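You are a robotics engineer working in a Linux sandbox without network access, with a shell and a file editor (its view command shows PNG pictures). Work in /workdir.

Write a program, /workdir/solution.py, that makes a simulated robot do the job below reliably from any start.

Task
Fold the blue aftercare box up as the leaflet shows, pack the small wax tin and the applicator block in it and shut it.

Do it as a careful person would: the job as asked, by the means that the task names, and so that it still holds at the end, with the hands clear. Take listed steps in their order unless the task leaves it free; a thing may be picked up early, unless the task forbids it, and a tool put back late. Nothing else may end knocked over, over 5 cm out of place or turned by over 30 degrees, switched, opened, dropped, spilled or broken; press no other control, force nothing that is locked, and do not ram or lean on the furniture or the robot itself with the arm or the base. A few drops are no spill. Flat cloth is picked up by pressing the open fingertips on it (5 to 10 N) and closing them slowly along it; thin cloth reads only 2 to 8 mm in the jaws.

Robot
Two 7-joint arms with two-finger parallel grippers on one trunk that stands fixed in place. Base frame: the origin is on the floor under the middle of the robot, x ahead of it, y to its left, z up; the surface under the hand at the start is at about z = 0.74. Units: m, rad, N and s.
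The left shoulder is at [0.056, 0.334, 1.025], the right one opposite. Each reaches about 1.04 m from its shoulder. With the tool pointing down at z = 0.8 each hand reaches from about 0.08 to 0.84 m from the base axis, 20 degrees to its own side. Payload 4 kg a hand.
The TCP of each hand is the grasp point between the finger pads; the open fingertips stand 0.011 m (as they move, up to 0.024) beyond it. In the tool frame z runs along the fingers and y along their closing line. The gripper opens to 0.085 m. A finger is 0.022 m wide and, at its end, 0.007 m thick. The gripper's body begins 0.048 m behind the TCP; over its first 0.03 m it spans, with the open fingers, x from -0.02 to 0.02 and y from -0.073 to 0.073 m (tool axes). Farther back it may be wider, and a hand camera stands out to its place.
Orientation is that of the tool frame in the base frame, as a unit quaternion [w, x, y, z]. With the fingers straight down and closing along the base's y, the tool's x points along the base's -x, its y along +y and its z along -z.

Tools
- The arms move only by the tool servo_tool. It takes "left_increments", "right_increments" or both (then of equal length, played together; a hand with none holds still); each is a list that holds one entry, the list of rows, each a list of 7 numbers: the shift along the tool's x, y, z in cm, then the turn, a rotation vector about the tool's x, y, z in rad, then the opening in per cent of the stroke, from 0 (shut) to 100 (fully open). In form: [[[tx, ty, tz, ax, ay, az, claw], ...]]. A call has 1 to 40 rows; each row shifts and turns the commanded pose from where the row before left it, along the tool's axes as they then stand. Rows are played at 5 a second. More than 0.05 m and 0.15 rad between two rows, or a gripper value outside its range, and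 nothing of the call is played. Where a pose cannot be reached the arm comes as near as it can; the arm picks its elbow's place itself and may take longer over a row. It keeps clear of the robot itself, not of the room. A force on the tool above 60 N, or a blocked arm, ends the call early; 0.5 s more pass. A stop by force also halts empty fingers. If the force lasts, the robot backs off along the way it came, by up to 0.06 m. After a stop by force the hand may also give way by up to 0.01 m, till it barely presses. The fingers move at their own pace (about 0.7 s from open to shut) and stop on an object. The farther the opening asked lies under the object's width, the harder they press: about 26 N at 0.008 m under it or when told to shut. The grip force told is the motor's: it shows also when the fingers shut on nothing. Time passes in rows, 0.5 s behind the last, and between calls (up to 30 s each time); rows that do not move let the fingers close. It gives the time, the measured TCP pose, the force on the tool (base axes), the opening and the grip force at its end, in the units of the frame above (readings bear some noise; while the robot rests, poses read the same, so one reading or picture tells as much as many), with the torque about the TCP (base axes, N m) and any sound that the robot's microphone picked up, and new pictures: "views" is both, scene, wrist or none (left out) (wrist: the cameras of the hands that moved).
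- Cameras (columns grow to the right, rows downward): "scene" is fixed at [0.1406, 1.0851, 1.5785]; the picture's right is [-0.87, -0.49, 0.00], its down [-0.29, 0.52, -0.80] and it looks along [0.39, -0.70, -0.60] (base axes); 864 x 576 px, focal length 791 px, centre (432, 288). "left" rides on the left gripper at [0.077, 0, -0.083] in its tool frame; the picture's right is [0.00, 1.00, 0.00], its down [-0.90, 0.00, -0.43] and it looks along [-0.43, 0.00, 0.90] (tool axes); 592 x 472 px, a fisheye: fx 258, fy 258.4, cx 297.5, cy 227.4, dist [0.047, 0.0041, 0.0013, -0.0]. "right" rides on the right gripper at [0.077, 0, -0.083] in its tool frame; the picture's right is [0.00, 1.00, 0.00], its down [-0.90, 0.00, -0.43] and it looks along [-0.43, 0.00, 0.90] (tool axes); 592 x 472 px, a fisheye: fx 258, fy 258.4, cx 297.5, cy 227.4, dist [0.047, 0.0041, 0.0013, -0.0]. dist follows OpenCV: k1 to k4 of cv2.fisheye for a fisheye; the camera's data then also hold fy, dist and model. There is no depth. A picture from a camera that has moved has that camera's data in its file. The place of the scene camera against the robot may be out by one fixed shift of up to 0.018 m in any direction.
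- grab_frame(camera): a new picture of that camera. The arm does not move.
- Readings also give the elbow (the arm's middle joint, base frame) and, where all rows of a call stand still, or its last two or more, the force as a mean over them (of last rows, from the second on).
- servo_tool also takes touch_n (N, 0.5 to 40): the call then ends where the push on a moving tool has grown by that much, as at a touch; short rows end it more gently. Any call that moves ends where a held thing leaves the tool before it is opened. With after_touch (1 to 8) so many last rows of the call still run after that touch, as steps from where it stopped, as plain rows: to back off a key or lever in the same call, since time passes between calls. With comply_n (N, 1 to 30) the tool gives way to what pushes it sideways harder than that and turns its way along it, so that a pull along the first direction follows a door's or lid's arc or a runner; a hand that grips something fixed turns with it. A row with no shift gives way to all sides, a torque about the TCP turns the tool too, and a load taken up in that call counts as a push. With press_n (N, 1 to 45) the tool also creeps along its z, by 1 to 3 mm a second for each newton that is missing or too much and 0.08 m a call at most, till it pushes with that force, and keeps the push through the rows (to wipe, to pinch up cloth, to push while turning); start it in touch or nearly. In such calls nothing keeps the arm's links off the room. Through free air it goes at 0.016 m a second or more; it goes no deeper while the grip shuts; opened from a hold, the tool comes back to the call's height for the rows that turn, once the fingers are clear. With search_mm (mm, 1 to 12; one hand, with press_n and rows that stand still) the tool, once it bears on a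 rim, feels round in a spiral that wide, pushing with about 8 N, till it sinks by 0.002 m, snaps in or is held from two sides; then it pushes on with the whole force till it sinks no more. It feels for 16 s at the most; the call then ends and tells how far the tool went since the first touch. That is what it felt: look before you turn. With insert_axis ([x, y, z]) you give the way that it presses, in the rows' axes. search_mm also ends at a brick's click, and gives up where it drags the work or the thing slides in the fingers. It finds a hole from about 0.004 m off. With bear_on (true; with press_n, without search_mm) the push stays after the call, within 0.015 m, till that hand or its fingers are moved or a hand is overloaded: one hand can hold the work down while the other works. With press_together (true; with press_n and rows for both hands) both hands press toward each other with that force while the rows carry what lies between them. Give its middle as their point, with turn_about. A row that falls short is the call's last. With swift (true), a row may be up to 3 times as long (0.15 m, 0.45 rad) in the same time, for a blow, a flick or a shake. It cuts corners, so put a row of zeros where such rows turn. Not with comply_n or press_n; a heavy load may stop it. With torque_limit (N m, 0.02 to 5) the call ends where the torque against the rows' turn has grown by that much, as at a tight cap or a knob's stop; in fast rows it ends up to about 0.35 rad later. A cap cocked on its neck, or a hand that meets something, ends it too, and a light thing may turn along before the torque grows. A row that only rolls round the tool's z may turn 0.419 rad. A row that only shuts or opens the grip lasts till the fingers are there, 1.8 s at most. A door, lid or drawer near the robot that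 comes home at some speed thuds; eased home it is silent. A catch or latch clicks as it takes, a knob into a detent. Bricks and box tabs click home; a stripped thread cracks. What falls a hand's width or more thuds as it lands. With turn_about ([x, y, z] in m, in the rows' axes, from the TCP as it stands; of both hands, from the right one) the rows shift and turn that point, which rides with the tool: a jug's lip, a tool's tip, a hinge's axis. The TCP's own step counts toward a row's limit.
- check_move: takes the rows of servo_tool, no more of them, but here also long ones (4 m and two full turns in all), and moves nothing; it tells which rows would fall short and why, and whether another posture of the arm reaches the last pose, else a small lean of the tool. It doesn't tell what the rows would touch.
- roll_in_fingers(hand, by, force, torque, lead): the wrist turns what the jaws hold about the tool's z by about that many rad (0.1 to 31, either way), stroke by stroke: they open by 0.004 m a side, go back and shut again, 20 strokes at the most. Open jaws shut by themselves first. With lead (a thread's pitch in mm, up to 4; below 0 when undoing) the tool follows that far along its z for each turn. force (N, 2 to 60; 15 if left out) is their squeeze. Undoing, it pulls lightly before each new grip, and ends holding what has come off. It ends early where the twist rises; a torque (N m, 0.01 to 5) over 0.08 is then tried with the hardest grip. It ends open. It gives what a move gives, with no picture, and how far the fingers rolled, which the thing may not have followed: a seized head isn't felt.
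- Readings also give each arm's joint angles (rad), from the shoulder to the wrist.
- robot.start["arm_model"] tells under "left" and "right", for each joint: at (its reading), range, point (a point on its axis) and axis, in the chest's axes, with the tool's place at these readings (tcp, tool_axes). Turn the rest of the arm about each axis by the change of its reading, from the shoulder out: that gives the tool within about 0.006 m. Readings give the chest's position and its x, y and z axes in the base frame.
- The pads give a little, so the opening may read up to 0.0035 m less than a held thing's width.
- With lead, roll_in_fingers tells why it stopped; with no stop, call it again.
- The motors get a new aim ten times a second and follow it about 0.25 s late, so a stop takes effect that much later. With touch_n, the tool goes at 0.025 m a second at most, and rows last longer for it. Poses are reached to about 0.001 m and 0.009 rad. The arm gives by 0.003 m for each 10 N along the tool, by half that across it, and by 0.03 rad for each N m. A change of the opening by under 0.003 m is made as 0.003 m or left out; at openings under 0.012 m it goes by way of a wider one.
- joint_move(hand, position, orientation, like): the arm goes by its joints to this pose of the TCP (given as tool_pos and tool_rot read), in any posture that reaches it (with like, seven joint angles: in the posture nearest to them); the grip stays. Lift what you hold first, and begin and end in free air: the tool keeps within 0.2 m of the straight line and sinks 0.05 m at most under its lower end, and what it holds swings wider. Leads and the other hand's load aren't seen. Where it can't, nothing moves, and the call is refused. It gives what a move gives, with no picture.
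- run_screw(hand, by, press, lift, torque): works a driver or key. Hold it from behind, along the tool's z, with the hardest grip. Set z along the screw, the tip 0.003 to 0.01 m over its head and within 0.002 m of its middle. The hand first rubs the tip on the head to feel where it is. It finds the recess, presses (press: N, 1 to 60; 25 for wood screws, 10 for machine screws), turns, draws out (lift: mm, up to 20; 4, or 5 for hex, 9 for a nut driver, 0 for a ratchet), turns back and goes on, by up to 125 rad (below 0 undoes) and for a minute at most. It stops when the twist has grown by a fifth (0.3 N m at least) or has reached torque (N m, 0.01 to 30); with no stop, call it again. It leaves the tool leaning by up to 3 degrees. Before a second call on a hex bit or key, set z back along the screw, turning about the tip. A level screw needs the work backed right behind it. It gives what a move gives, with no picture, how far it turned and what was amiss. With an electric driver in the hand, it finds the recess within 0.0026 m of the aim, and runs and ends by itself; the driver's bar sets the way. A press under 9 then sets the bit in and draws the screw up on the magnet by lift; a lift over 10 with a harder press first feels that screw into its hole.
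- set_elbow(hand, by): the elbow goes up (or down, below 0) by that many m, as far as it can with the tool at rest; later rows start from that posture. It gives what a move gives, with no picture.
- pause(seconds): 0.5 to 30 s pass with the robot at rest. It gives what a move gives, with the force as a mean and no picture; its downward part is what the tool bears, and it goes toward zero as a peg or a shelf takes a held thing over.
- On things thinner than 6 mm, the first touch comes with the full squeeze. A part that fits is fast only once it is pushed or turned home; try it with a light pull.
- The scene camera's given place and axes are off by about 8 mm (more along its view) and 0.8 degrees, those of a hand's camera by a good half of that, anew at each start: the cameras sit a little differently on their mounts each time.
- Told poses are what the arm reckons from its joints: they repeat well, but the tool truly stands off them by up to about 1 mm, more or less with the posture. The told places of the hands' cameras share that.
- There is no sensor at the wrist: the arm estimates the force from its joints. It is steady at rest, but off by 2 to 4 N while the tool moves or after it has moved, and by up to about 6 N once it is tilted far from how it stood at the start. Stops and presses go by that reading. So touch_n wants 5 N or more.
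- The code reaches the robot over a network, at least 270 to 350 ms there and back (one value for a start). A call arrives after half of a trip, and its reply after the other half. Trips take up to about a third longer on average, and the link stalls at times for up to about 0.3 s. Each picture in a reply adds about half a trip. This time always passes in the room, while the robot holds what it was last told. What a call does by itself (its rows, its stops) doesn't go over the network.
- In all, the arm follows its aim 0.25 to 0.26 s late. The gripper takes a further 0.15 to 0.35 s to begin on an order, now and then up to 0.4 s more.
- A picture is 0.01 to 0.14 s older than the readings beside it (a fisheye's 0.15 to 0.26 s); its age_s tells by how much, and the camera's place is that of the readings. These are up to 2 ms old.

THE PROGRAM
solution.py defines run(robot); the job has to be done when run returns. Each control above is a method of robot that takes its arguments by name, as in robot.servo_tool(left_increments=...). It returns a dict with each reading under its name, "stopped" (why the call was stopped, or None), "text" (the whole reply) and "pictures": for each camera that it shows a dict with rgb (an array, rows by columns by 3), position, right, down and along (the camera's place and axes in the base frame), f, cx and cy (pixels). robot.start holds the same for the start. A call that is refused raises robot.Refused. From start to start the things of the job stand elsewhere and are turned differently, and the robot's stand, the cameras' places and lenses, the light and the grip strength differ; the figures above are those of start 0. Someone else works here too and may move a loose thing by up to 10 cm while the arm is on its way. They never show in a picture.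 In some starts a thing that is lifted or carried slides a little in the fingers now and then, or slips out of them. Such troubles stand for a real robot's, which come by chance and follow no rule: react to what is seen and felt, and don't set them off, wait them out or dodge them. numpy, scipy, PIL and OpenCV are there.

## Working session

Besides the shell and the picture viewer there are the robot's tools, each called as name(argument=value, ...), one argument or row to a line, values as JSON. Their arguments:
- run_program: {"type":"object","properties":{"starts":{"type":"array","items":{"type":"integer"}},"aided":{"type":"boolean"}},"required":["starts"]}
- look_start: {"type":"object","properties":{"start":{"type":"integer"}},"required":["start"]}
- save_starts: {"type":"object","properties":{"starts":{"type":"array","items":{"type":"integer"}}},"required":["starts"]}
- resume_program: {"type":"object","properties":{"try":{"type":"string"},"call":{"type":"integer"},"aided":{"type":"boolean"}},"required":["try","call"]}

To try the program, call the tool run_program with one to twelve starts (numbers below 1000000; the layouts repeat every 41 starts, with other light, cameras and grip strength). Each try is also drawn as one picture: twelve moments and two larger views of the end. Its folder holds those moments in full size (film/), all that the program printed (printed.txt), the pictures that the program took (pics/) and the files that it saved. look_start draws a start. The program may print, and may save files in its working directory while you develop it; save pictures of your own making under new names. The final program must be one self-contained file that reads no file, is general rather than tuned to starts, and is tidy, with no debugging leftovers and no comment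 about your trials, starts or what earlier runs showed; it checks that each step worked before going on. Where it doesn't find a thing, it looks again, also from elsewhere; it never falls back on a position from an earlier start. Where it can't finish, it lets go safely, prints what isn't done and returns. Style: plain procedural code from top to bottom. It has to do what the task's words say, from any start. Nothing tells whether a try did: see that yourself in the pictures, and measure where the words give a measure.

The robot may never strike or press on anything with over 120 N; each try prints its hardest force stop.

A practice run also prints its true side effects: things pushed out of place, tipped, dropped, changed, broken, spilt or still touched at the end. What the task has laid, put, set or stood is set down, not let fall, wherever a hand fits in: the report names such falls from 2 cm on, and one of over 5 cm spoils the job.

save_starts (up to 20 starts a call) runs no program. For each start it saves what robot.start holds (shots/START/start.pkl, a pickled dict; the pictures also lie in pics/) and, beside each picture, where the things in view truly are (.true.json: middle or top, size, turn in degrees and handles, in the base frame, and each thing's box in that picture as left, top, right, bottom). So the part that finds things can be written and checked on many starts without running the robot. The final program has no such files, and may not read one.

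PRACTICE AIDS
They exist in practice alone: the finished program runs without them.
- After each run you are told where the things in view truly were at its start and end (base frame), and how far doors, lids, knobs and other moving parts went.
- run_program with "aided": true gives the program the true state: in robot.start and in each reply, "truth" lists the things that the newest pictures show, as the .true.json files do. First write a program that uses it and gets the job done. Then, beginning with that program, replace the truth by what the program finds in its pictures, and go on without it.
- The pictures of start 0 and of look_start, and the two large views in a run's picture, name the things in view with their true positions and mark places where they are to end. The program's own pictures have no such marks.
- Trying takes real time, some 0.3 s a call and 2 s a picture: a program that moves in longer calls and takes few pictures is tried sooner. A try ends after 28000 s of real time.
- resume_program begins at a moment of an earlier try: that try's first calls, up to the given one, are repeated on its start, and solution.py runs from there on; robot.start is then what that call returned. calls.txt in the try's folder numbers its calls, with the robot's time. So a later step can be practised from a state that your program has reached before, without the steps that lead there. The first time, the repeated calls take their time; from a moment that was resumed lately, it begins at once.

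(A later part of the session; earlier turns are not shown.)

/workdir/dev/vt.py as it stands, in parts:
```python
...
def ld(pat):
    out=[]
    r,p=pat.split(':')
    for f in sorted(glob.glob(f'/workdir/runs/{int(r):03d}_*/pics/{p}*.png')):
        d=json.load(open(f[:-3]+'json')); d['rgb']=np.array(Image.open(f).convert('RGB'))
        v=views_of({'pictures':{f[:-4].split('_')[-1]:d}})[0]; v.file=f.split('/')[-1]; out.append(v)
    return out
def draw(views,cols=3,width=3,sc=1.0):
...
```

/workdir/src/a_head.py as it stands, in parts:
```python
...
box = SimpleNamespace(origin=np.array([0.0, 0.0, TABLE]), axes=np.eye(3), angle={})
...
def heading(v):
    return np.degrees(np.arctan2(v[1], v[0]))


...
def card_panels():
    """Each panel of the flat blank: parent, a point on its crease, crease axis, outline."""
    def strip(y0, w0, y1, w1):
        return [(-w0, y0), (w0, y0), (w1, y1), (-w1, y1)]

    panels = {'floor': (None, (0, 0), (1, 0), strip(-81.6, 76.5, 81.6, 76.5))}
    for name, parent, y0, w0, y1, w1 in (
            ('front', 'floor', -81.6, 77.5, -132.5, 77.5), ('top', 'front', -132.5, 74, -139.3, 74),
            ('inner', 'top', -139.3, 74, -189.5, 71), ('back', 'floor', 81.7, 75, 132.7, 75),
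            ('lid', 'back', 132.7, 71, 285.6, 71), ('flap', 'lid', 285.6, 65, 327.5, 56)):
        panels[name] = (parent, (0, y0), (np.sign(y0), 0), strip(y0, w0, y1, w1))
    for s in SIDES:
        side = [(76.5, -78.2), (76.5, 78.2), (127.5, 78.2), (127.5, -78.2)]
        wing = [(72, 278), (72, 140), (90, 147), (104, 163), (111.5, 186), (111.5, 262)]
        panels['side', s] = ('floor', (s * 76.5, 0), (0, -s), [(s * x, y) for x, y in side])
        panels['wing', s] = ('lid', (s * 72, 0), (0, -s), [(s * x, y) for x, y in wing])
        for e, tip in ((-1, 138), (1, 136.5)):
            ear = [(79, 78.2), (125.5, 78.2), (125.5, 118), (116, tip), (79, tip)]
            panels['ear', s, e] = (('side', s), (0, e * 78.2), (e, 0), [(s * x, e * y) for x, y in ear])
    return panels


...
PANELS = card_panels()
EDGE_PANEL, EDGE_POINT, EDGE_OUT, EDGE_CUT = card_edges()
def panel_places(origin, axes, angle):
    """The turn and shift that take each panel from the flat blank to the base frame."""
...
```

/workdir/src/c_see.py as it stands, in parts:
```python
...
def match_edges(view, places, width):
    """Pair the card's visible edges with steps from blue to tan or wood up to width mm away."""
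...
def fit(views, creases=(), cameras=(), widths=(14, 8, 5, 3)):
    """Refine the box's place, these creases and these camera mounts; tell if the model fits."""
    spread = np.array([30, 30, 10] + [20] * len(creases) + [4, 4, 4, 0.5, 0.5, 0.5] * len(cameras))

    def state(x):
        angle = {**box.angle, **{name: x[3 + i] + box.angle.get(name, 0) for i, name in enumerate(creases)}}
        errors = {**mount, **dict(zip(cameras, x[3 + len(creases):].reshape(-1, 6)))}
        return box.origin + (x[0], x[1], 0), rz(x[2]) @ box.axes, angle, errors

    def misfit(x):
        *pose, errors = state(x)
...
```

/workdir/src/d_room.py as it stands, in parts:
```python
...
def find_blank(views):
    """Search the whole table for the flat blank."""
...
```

```bash
cd /workdir; ls runs/055_start3; cut -c1-220 runs/055_start3/dev.log
```

```text
calls.txt
dev.log
film
film.png
insp_003.pkl
pics
printed.txt
solution.py
state_000_set_out.pkl
== set_out at call 0 [0. 0.] 0.0
1 4s surveys<set_out F[ 500 -110 291] e[ 0 0 -0] f[-1 -1 0] o85.3 B[470 329 291] e[-0.2 -0.6 -0.2] f[-0 1 2] o85.3 
     T  box[661. 158.   1.] 5.0d t0
   SEE tin [ 598. -146.] (array([-4.,  5.]), 9, 0.749, 0)
   SEE block [ 792. -206.] (array([-13.,   0.]), 1, 0.749, 0)
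2 10s stand_aside<nearest_hand F[-377 -580 277] e[ 1.3 -0  0.3] f[-2 -0 -0] o60.5 
3 13s slide_box<set_out B[ -0 -1 215] e[-0.5 -0.6 -0.4] f[-1 0 3] o70.4 
     T  box[ 6.2 -3.   1. ] -0.2d t0
   SEE box[7.1 4.9 1. ] -1.7d t0 
4 16s slide_box<set_out B[-0 0 26] e[-0.3 0 -0.7] f[-0 -1 2] o70.4 
5 18s slide_box<set_out B[-1 0 19] e[-0.5 0.2 16.4] f[-1 -1 3] o70.4 stopped in row 6 (left hand): the force on the tool changed by as much as was asked; the c
6 22s slide_box<set_out B[-119 -11  18] e[ 5.5 -0.9 -1.2] f[ 3 -1 12] o71.7 
7 23s let_go<slide_box B[-5 -0 35] e[ -5.3 -0.3 -34.8] f[-0 -0 3] o70.4 stopped in row 4 (left hand): the held thing left the tool; the commanded pose is now the 
8 25s let_go<slide_box B[ 0 0 70] e[0.4 0.1 0 ] f[-0 -1 2] o70.4 
9 30s set_out F[ 1 -81 180] e[ 1.3 -0.6 -0.9] f[-1 -1 1] o85.3 B[ 0 220 182] e[ 0.4 -0.3 0.7] f[-0 -0 2] o85.3 
     T  box[29.   7.2  2. ] -3.0d t0
10 34s set_out F[-74 -55 120] e[ 1.1 -0.5 -0.5] f[ 0 -1 1] o85.3 B[-75 176 121] e[0.4 0.6 0.3] f[-1 0 2] o85.3 
     T  box[29.   7.2  2. ] -3.0d t0
11 39s set_out F[ 1 -39 112] e[ 1 -1.1 -1 ] f[0 0 2] o0.0 B[ 0 134 174] e[ 0.3 0.1 -0 ] f[ 1 -0 2] o0.0 
     T  box[29.   7.2  2. ] -3.0d t0
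== TROUBLE the blank did not follow the fingers
12 43s let_go<clear_hands B[-33 125 184] e[ 0 -0  0.3] f[-1 -1 1] o0.0 
13 44s clear_hands B[-33 135 242] e[-0.1 0.4 -0.3] f[ 1 -1 2] o0.0 
14 45s clear_hands B[-33 135 242] e[ 0.1 0 -0.8] f[ 1 -1 2] o0.0 
15 46s let_go<clear_hands F[-25 -50 120] e[ 0.8 -1 -1.2] f[-0 0 1] o0.0 
16 48s clear_hands F[-24 -70 177] e[ 1 -1 -1.2] f[-1 1 -0] o0.0 
17 49s clear_hands F[-24 -70 177] e[ 1 -0.9 -1.3] f[-1 1 -0] o0.0 
```

```bash
cd /workdir && ls runs/055_start3/pics | grep png | tr '\n' ' '; cat > dev/t4.py <<'EOF'
exec(open('dev/vt.py').read())
v=[x for x in ld('55:0') if x.name!='scene'][-6:]
print(find_blank(v),box.origin); print(fit(v,cameras=('left','right')),box.origin,heading(box.axes[:,0]),mount)
pl=panel_places(box.origin,box.axes,{}); M=[match_edges(x,pl,4) for x in v]
off=np.array([np.where(m.found,m.off,np.nan) for m in M])
import warnings; warnings.simplefilter('ignore')
key=[(list(PANELS)[p],tuple(o[:2].round(1).tolist())) for p,o in zip(EDGE_PANEL,EDGE_OUT)]
for k in dict.fromkeys(key):
    i=[j for j,x in enumerate(key) if x==k]; a=np.nanmedian(off[:,i],0)
    if np.isfinite(a).any(): print(k,a[::max(1,len(a)//8)])
draw(v)
EOF
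python3 dev/t4.py
```

```text
000_left.png 000_right.png 000_scene.png 001_left.png 001_right.png 001_scene.png 004_left.png 012_left.png 012_right.png 014_left.png 014_right.png 015_left.png 015_right.png True [566.6 138.8 740. ]
True [567.  134.3 740. ] -6.052941628360807 {'left': array([-2.2, -0.9, 11.1,  0.3,  0.4,  0.3]), 'right': array([-0.8,  4.2, -8.4,  0. ,  0.1, -0.3]), 'scene': array([0., 0., 0., 0., 0., 0.])}
('top', (1.0, -0.0)) [0.]
('top', (-1.0, -0.0)) [0.4]
('inner', (1.0, -0.1)) [-0.3 -0.2 -0.2 -0.2 -0.1  0.   0.  -0. ]
('inner', (-0.0, -1.0)) [-0.7  2.   2.1  1.9 -0.4 -0.3 -0.6 -0.3  2.1  2.   2.2 -0.3]
('inner', (-1.0, -0.1)) [0.  0.1 0.2 0.1 0.  0.1 0.1 0.1]
('lid', (1.0, 0.0)) [nan nan nan nan nan nan nan nan 1.5]
('lid', (-1.0, 0.0)) [1.6 nan nan nan nan nan nan nan nan]
('flap', (1.0, 0.2)) [2.  1.8 1.2 1.  0.8 0.5 0.2]
('flap', (0.0, 1.0)) [-0.2 -0.1  0.1  0.  -0.   0.3  0.4  0.2  0.4]
('flap', (-1.0, 0.2)) [nan nan nan nan nan nan  2.]
(('side', -1), (-1.0, 0.0)) [-0.   0.1  0.1 -0.1 -0.1 -0.2 -0.1 -0.2 -0.1]
(('wing', -1), (-0.4, -0.9)) [nan 3.  2.1]
(('wing', -1), (-0.8, -0.7)) [1.1 0.7 0.1]
(('wing', -1), (-1.0, -0.3)) [0.7 1.5 2.2 2.9]
(('wing', -1), (-1.0, -0.0)) [3.5 3.5 3.6 3.6 3.6 3.6 3.7 3.6 3.1 3.2 3.5 3.4]
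(('wing', -1), (-0.4, 0.9)) [0.8 0.9 0.9 0.7 0.9 nan 0.8]
(('ear', -1, -1), (-1.0, 0.0)) [-0.2 -0.1 -0.1  0.1 -0.   0. ]
(('ear', -1, -1), (-0.9, -0.4)) [-0.2 -0.4 -0.4]
(('ear', -1, -1), (0.0, -1.0)) [0.4 0.4 0.7 0.6 0.5 0.6]
(('ear', -1, 1), (-1.0, -0.0)) [0.1 0.2 0.3 0.3 0.3 0.2]
(('ear', -1, 1), (-0.9, 0.5)) [-0.5 -0.5 -0.5]
(('ear', -1, 1), (-0.0, 1.0)) [0.6 0.6 0.5 0.7 0.7 1.1]
(('side', 1), (1.0, -0.0)) [-0.2 -0.2 -0.1 -0.  -0.1 -0.1 -0.2 -0.1 -0.2]
(('wing', 1), (0.4, -0.9)) [nan 3.5 2.3]
(('wing', 1), (0.8, -0.7)) [ 0.6  0.7 -0. ]
(('wing', 1), (1.0, -0.3)) [0.4 1.1 2.  2.7]
(('wing', 1), (1.0, 0.0)) [3.1 3.  3.2 3.2 3.3 3.4 3.4 3.5 3.5 3.6 3.6 3.6]
(('wing', 1), (0.4, 0.9)) [0.7 0.6 0.7 0.7 0.5 0.6 0.7]
(('ear', 1, -1), (1.0, -0.0)) [-0.   0.1 -0.   0.   0.   0. ]
(('ear', 1, -1), (0.9, -0.4)) [-0.  -0.3 -0.3]
(('ear', 1, -1), (-0.0, -1.0)) [0.6 0.6 0.9 0.8 0.5 0.8]
(('ear', 1, 1), (1.0, 0.0)) [-0.1  0.   0.2  0.2  0.2  0.2]
(('ear', 1, 1), (0.9, 0.5)) [-0.6 -0.5 -0.5]
(('ear', 1, 1), (0.0, 1.0)) [0.6 0.7 0.9 0.8 0.7 1.1]
```

View /workdir/dev/m.png

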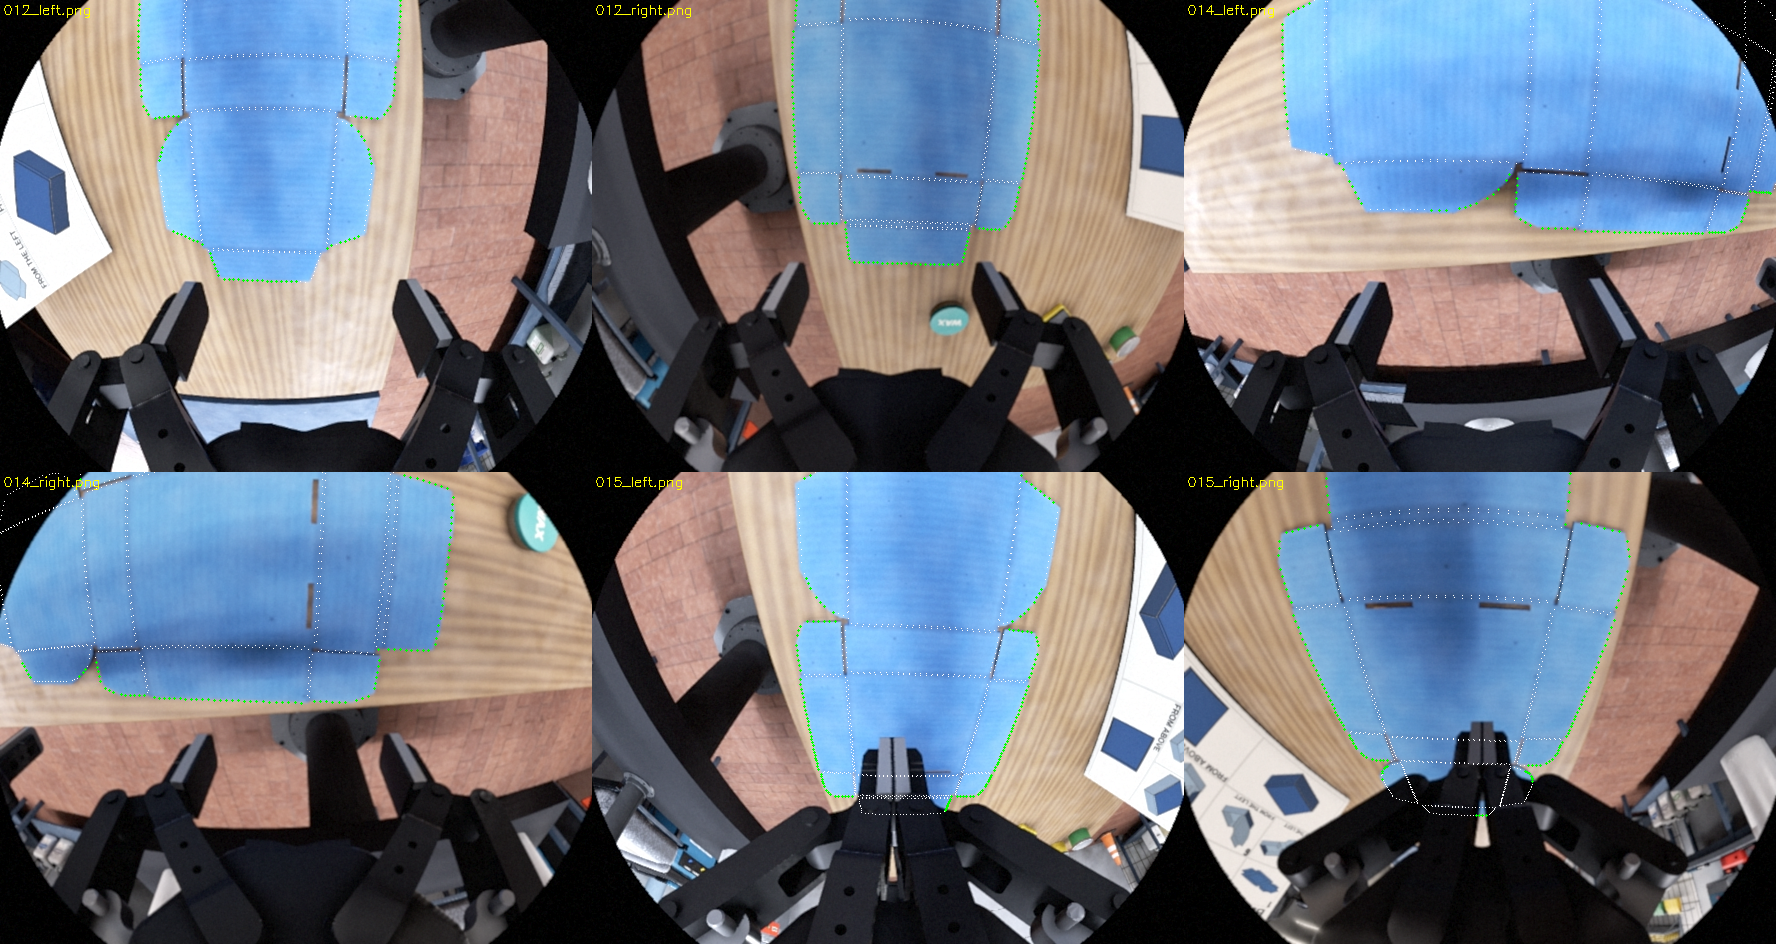

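```bash
cd /workdir && python3 - <<'EOF'
s=open('src/a_head.py').read()
s=s.replace("wing = [(72, 278), (72, 140), (90, 147), (104, 163), (111.5, 186), (111.5, 262)]","wing = [(72, 279), (72, 136), (91, 146), (105, 163), (115, 188), (115, 261)]")
s=s.replace("('lid', 'back', 132.7, 71, 285.6, 71), ('flap', 'lid', 285.6, 65, 327.5, 56)","('lid', 'back', 132.7, 72, 285.6, 72), ('flap', 'lid', 285.6, 67, 327.5, 56)")
s=s.replace("((-1, 138), (1, 136.5))","((-1, 138.5), (1, 137))").replace("(116, tip)","(115, tip)")
open('src/a_head.py','w').write(s)
s=open('src/c_see.py').read()
s=s.replace("[4, 4, 4, 0.5, 0.5, 0.5]","[8, 8, 15, 1.5, 1.5, 1.5]")
open('src/c_see.py','w').write(s)
EOF
python3 dev/t4.py | grep -v "ear\|side\|top\|inner"; cat >> dev/t4.py <<'EOF'
o,a=box.origin,box.axes
for x in v: box.origin,box.axes=o,a; fit([x]); print(x.file,box.origin,round(heading(box.axes[:,0]),2),x.data['age_s'])
EOF
python3 dev/t4.py | tail -6
```

```text
True [569.1 138.3 740. ]
True [567.  134.3 740. ] -6.051775738054578 {'left': array([-2.1, -0.7, 11. ,  0.4,  0.4,  0.3]), 'right': array([-0.9,  4.1, -8.5, -0. ,  0.1, -0.2]), 'scene': array([0., 0., 0., 0., 0., 0.])}
('lid', (1.0, 0.0)) [nan nan nan nan nan nan nan nan 0.5]
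('lid', (0.0, 1.0)) [2.1 nan nan nan nan nan nan nan]
('lid', (-1.0, 0.0)) [0.6 nan nan nan nan nan nan nan nan]
('flap', (1.0, 0.3)) [0.5 0.5 0.1 0.1 0.2 0.1 0. ]
('flap', (0.0, 1.0)) [-0.1  0.   0.2  0.1  0.1  0.4  0.5  0.3  0.5]
(('wing', -1), (-0.5, -0.9)) [nan nan 0.2]
(('wing', -1), (-0.8, -0.6)) [-0.2 -0.3 -0.8]
(('wing', -1), (-0.9, -0.4)) [-0.4  0.2  0.6  0.8]
(('wing', -1), (-1.0, -0.0)) [0.1 0.1 0.1 0.2 0.2 0.2 0.3 0.3 0.3 0.3 0.4 0.3]
(('wing', -1), (-0.4, 0.9)) [0.4 0.4 0.5 0.2 0.2 nan 0.1]
(('wing', 1), (0.5, -0.9)) [2.  nan 0.3]
(('wing', 1), (0.8, -0.6)) [-0.5 -0.2 -0.9]
(('wing', 1), (0.9, -0.4)) [-0.5 -0.1  0.5  0.9]
(('wing', 1), (1.0, 0.0)) [0.  0.1 0.1 0.1 0.2 0.3 0.3 0.3 0.3 0.4 0.4 0.4]
(('wing', 1), (0.4, 0.9)) [ 0.5  0.2  0.1  0.2 -0.1 -0.1 -0.1]
012_left.png [566.8 134.9 740. ] -6.12 0.236
012_right.png [567.1 134.2 740. ] -6.13 0.239
014_left.png [567.1 134.4 740. ] -6.08 0.212
014_right.png [566.8 133.9 740. ] -5.97 0.249
015_left.png [567.  134.6 740. ] -6.05 0.225
015_right.png [567.1 133.6 740. ] -6.09 0.229
```

```bash
cd /workdir && ls && wc -l src/* dev/*.py && cat src/a_head.py src/b_move.py
```

```text
dev
pics
runs
shots
solution.py
src
start0
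   133 src/a_head.py
   206 src/b_move.py
   161 src/c_see.py
   170 src/d_room.py
   134 src/e_setout.py
   276 src/f_fold.py
   160 src/g_pack.py
     9 dev/build.py
    20 dev/cam.py
    25 dev/e1.py
    18 dev/e10.py
    16 dev/e10b.py
     9 dev/e11.py
    24 dev/e12.py
    15 dev/e12b.py
    30 dev/e13.py
    21 dev/e14.py
     5 dev/e14b.py
    28 dev/e15.py
    24 dev/e16.py
    22 dev/e17.py
    33 dev/e18.py
    19 dev/e2.py
    25 dev/e3.py
    14 dev/e4.py
     6 dev/e5.py
    10 dev/e6.py
    14 dev/e7.py
    10 dev/e7b.py
    21 dev/e7c.py
    10 dev/e7d.py
     5 dev/e8.py
     4 dev/e8b.py
    10 dev/e9.py
    26 dev/geo.py
    26 dev/hand.py
    68 dev/harness.py
    90 dev/lib0.py
   110 dev/lib1.py
   165 dev/lib2.py
    15 dev/mont.py
     8 dev/sumry.py
    13 dev/t1.py
    18 dev/t2.py
    21 dev/t3.py
    13 dev/t4.py
    22 dev/top.py
    23 dev/vt.py
  2305 total
"""Fold the blue aftercare box as the leaflet shows, pack the tin and the block, and shut it.

Lengths are in mm and angles in degrees. Moves are written in the box frame: its origin is on
the table under the middle of the box floor, y points to the lid, x away from the robot, z up.
The hand at the box's front end is F, the one at its lid end is B.
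"""
import re
from types import SimpleNamespace

import cv2
import numpy as np
from scipy.spatial import cKDTree
from scipy.spatial.transform import Rotation

TABLE = 740.0
SHOULDER = {'left': np.array([60.0, 334.0, 1025.0]), 'right': np.array([60.0, -334.0, 1025.0])}
WRIST_BEHIND_TCP = 310.0
WRIST_REACH = 722.0
DOWN = np.diag([-1.0, 1.0, -1.0])
STAY = (None, None, None)
SIDES = (-1, 1)
TRIES = 4

F, B = 'right', 'left'
box = SimpleNamespace(origin=np.array([0.0, 0.0, TABLE]), axes=np.eye(3), angle={})
arms = SimpleNamespace(robot=None, reading=None, aim={}, holder=None, clicks=0)
mount = {'left': np.zeros(6), 'right': np.zeros(6), 'scene': np.zeros(6)}
room = SimpleNamespace(inside=None, clear=None, things={})


class Trouble(Exception):
    """A step did not come out as it should."""


def vec(*values):
    return np.array(values, float)


def cos(a):
    return np.cos(np.radians(a))


def sin(a):
    return np.sin(np.radians(a))


def turn(axis, a=1.0):
    return cv2.Rodrigues(np.radians(np.asarray(axis, float) * a))[0]


def rx(a):
    return turn((1, 0, 0), a)


def ry(a):
    return turn((0, 1, 0), a)


def rz(a):
    return turn((0, 0, 1), a)


def heading(v):
    return np.degrees(np.arctan2(v[1], v[0]))


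def wrap(a, period=360):
    return (a + period / 2) % period - period / 2


# ---------------------------------------------------------------- the card

def card_panels():
    """Each panel of the flat blank: parent, a point on its crease, crease axis, outline."""
    def strip(y0, w0, y1, w1):
        return [(-w0, y0), (w0, y0), (w1, y1), (-w1, y1)]

    panels = {'floor': (None, (0, 0), (1, 0), strip(-81.6, 76.5, 81.6, 76.5))}
    for name, parent, y0, w0, y1, w1 in (
            ('front', 'floor', -81.6, 77.5, -132.5, 77.5), ('top', 'front', -132.5, 74, -139.3, 74),
            ('inner', 'top', -139.3, 74, -189.5, 71), ('back', 'floor', 81.7, 75, 132.7, 75),
            ('lid', 'back', 132.7, 72, 285.6, 72), ('flap', 'lid', 285.6, 67, 327.5, 56)):
        panels[name] = (parent, (0, y0), (np.sign(y0), 0), strip(y0, w0, y1, w1))
    for s in SIDES:
        side = [(76.5, -78.2), (76.5, 78.2), (127.5, 78.2), (127.5, -78.2)]
        wing = [(72, 279), (72, 136), (91, 146), (105, 163), (115, 188), (115, 261)]
        panels['side', s] = ('floor', (s * 76.5, 0), (0, -s), [(s * x, y) for x, y in side])
        panels['wing', s] = ('lid', (s * 72, 0), (0, -s), [(s * x, y) for x, y in wing])
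        for e, tip in ((-1, 138.5), (1, 137)):
            ear = [(79, 78.2), (125.5, 78.2), (125.5, 118), (115, tip), (79, tip)]
            panels['ear', s, e] = (('side', s), (0, e * 78.2), (e, 0), [(s * x, e * y) for x, y in ear])
    return panels


def card_edges():
    """Points along all panel borders: panel number, place, outward normal, and if it is a cut."""
    rows = []
    for number, (name, (_, _, _, outline)) in enumerate(PANELS.items()):
        corners = np.array(outline, float)
        creases = [p for key, p in PANELS.items() if p[0] == name or key == name != 'floor']
        for a, b in zip(corners, np.roll(corners, -1, 0)):
            length = np.linalg.norm(b - a)
            out = vec(b[1] - a[1], a[0] - b[0]) / length
            out *= np.sign(out @ (a - corners.mean(0)))
            cut = not any(abs(out @ axis) < 0.01 and abs(out @ (a - point)) < 2
                          for _, point, axis, _ in creases)
            count = int(length / 6)
            rows += [(number, *(a + (b - a) * (i + 1) / (count + 1)), 1.5, *out, 0, cut)
                     for i in range(count)]
    rows = np.array(rows)
    return rows[:, 0].astype(int), rows[:, 1:4], rows[:, 4:7], rows[:, 7] > 0


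PANELS = card_panels()
EDGE_PANEL, EDGE_POINT, EDGE_OUT, EDGE_CUT = card_edges()


def panel_places(origin, axes, angle):
    """The turn and shift that take each panel from the flat blank to the base frame."""
    places = {None: (axes, origin)}
    for name, (parent, point, axis, _) in PANELS.items():
        rot, shift = places[parent]
        pivot = vec(*point, 1.5)
        fold = turn((*axis, 0), angle.get(name, 0))
        places[name] = (rot @ fold, shift + rot @ (pivot - fold @ pivot))
    return np.array([places[n][0] for n in PANELS]), np.array([places[n][1] for n in PANELS])


def on_lid(back, lid, x, along, off):
    """The point that lies so far along the lid from its crease and so far off its inner side."""
    return vec(x, 81.7, 1.5) + rx(back) @ (vec(0, 51, 0) + rx(lid) @ vec(0, along, off))


# ---------------------------------------------------------------- moving

ACROSS = rz(180) @ DOWN  # jaws close along the box's y, camera on the far side
TOE = (11, 0, 0)  # the edge of the shut fingertips on the camera's side
HEEL = (-11, 0, 0)


def end_of(hand):
    return -1 if hand == F else 1


def outward(hand, lean=0, tilt=0):
    """Jaws close along the box's x; the camera and the lean are toward the hand's own end."""
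    return rx(-end_of(hand) * lean) @ ry(tilt) @ rz(-end_of(hand) * 90) @ DOWN


def tip_length(gap):
    """How far the fingertips stand beyond the TCP at this opening."""
    return 24 - 54.8 * (0.993 - np.sqrt(1 - (0.12 + gap / 159) ** 2))


def at(point, rot, gap, spot=(0, 0, 0)):
    """The pose that puts this spot of the fingertips on the point."""
    return vec(*point) - rot @ (vec(*spot) + (0, 0, tip_length(gap))), rot, gap


def jaws(gap):
    return [(None, None, gap), STAY, STAY, STAY]


def to_base(point):
    return box.origin + np.asarray(point) @ box.axes.T


def to_box(point):
    return (np.asarray(point) - box.origin) @ box.axes


def mirror():
    return np.diag([1, np.sign(np.linalg.det(box.axes)), 1])


def measured(hand):
    w, x, y, z = arms.reading[hand + '_tool_rot']
    return np.array(arms.reading[hand + '_tool_pos']) * 1000, Rotation.from_quat([x, y, z, w]).as_matrix()


def opening(hand):
    return arms.reading[hand + '_opening'] * 1000


def force(hand):
    return np.array(arms.reading[hand + '_force']) @ box.axes


def aimed(hand):
    return to_box(arms.aim[hand][0])


def yielded(hand):
    """How far what the hand touches keeps it from where it is aimed."""
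    return to_box(measured(hand)[0]) - aimed(hand)


def lean_and_spin(hand, rot):
    """Split an orientation into its lean and its spin, within the range of the hand's last joint."""
    axis = np.cross((0, 0, -1), rot[:, 2])
    size = np.linalg.norm(axis) + 1e-12
    lean = axis / size * np.degrees(np.arctan2(size, -rot[2, 2]))
    middle = 145 if hand == 'left' else -145
    return lean, middle + wrap(heading((turn(-lean) @ rot @ DOWN)[:, 0]) - middle)


def trace(hand, waypoints, step):
    """Cut a path into poses of the base frame, one for each row."""
    place, rot, gap = arms.aim[hand]
    lean, spin = lean_and_spin(hand, rot)
    poses = []
    for point, rot, new_gap in waypoints:
        new_place = place if point is None else to_base(point)
        new_lean, new_spin = (lean, spin) if rot is None else lean_and_spin(hand, box.axes @ rot @ mirror())
        gap = gap if new_gap is None else new_gap
        swing = np.linalg.norm(new_lean - lean) + abs(new_spin - spin)
        count = int(max(np.linalg.norm(new_place - place) / step, swing / 8.3)) + 1
        for t in np.linspace(0, 1, count + 1)[1:]:
            between = turn(lean + (new_lean - lean) * t) @ rz(spin + (new_spin - spin) * t) @ DOWN
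            poses.append((place + (new_place - place) * t, between, gap))
        place, lean, spin = new_place, new_lean, new_spin
    return poses


def rows_for(hand, poses):
    rows = []
    for pose in poses:
        place, rot, _ = arms.aim[hand]
        swing = Rotation.from_matrix(rot.T @ pose[1]).as_rotvec()
        rows.append(vec(*rot.T @ (pose[0] - place) / 10, *swing, min(100, pose[2] / 0.85)).tolist())
        arms.aim[hand] = pose
    return rows


def play(paths, step=35, carrying=False, **options):
    """Move the hands along their paths together; a hand that holds the box down keeps its push."""
    if arms.holder:
        paths = {arms.holder: [STAY], **paths}
    poses = {hand: trace(hand, path, step) for hand, path in paths.items()}
    count = max(map(len, poses.values()))
    poses = {hand: part + part[-1:] * (count - len(part)) for hand, part in poses.items()}
    done = 0
    while done < count:
        rows = {hand + '_increments': [rows_for(hand, part[done:done + 40])] for hand, part in poses.items()}
        try:
            arms.reading = arms.robot.servo_tool(**rows, **options)
            text = arms.reading['text']
            arms.clicks += sum(line.count('click') for line in text.splitlines() if line.startswith('heard'))
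            stopped = arms.reading['stopped'] or ''.join(re.findall('.*out of reach.*', text))
        except arms.robot.Refused as refusal:
            stopped = f'a move was refused: {refusal}'
        if not stopped:
            done += 40
            continue
        row = re.search(r'row (\d+)', stopped)
        done = min(count, done + (int(row[1]) if row else 1))
        for hand, part in poses.items():
            arms.aim[hand] = (*measured(hand), part[done - 1][2])
        if 'as was asked' in stopped:
            return arms.reading
        if carrying or 'left the tool' not in stopped:
            raise Trouble(stopped)
        rest = {hand: [(to_box(p), box.axes.T @ r @ mirror(), gap) for p, r, gap in part[done - 1:]]
                for hand, part in poses.items()}
        return play(rest, step, **options)
    return arms.reading


def go(hand, *waypoints, **options):
    return play({hand: waypoints}, **options)


def above(hand, height):
    """The waypoint straight over the hand with its TCP at least so high."""
    x, y, z = aimed(hand)
    return vec(x, y, max(z, height)), None, None


def bear(hand, push):
    """Press down with about this force, by aiming under what the fingertips nearly touch."""
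    arm = (measured(hand)[0] - SHOULDER[hand])[:2]
    length = np.linalg.norm(arm)
    sag = vec(*(-0.33 * arm / length), -1) @ box.axes
    softness = 0.25 + 1.3e-6 * length ** 2
    push = min(push, 25 / softness)
    unloaded = force(hand)
    go(hand, (aimed(hand) - (0, 0, 4), None, None),
       (aimed(hand) - (0, 0, 4) + 0.8 * push * softness * sag, None, None), STAY, step=4)
    felt = force(hand) - unloaded
    depth = vec(felt[0], felt[1], 0) / 1.45 + (push - felt[2]) * softness * sag - yielded(hand)
    depth *= min(1, 27 / np.linalg.norm(depth))
    go(hand, (aimed(hand) + yielded(hand) + depth, None, None), STAY, step=4)
    arms.holder = hand
    if force(hand)[2] - unloaded[2] < 0.5 * push:
        raise Trouble('the fingertips found nothing to press on')


def let_go(hand, height):
    """Ease off whatever push the hand has, then lift it."""
    here = aimed(hand) + yielded(hand)
    if arms.holder == hand:
        arms.holder = None
    go(hand, (here, None, None), (vec(here[0], here[1], max(here[2] + 10, height)), None, None), step=12)


def hold_floor(hand, y, push, lean):
    rot = outward(hand, lean)
    go(hand, above(hand, 100), at((0, y, 75), rot, 0, TOE), STAY, at((0, y, 7), rot, 0, TOE))
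    bear(hand, push)
    if (aimed(hand) + yielded(hand))[2] > 36:
        raise Trouble('the fingertips did not get down to the floor of the box')


def base_pose(x, y, height, spin, gap):
    """An upright pose over a place of the base frame."""
    return at(to_box((x, y, TABLE + height)), box.axes.T @ rz(spin) @ DOWN @ mirror(), gap)


def stand_aside(hand):
    spin = lean_and_spin(hand, arms.aim[hand][1])[1]
    go(hand, above(hand, 260), base_pose(330, 1.35 * SHOULDER[hand][1], 260, spin, 60), step=45)


def clear_hands():
    """Draw both hands back from the work; a thing in the jaws is first set down."""
    for hand in sorted(SHOULDER, key=lambda name: name == arms.holder):
        try:
            if opening(hand) > arms.aim[hand][2] + 20:
                go(hand, (vec(*aimed(hand)[:2], 22), None, None), step=5, touch_n=8)
            if opening(hand) > arms.aim[hand][2] + 1.5:
                go(hand, *jaws(opening(hand) + 14))
            let_go(hand, 0)
            backward = -arms.aim[hand][1][:, 2] @ box.axes
            go(hand, (aimed(hand) + 60 * backward, None, None), step=15)
            go(hand, above(hand, 150))
        except Trouble as trouble:
            print(f'The {hand} hand could not draw back fully: {trouble}')
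```

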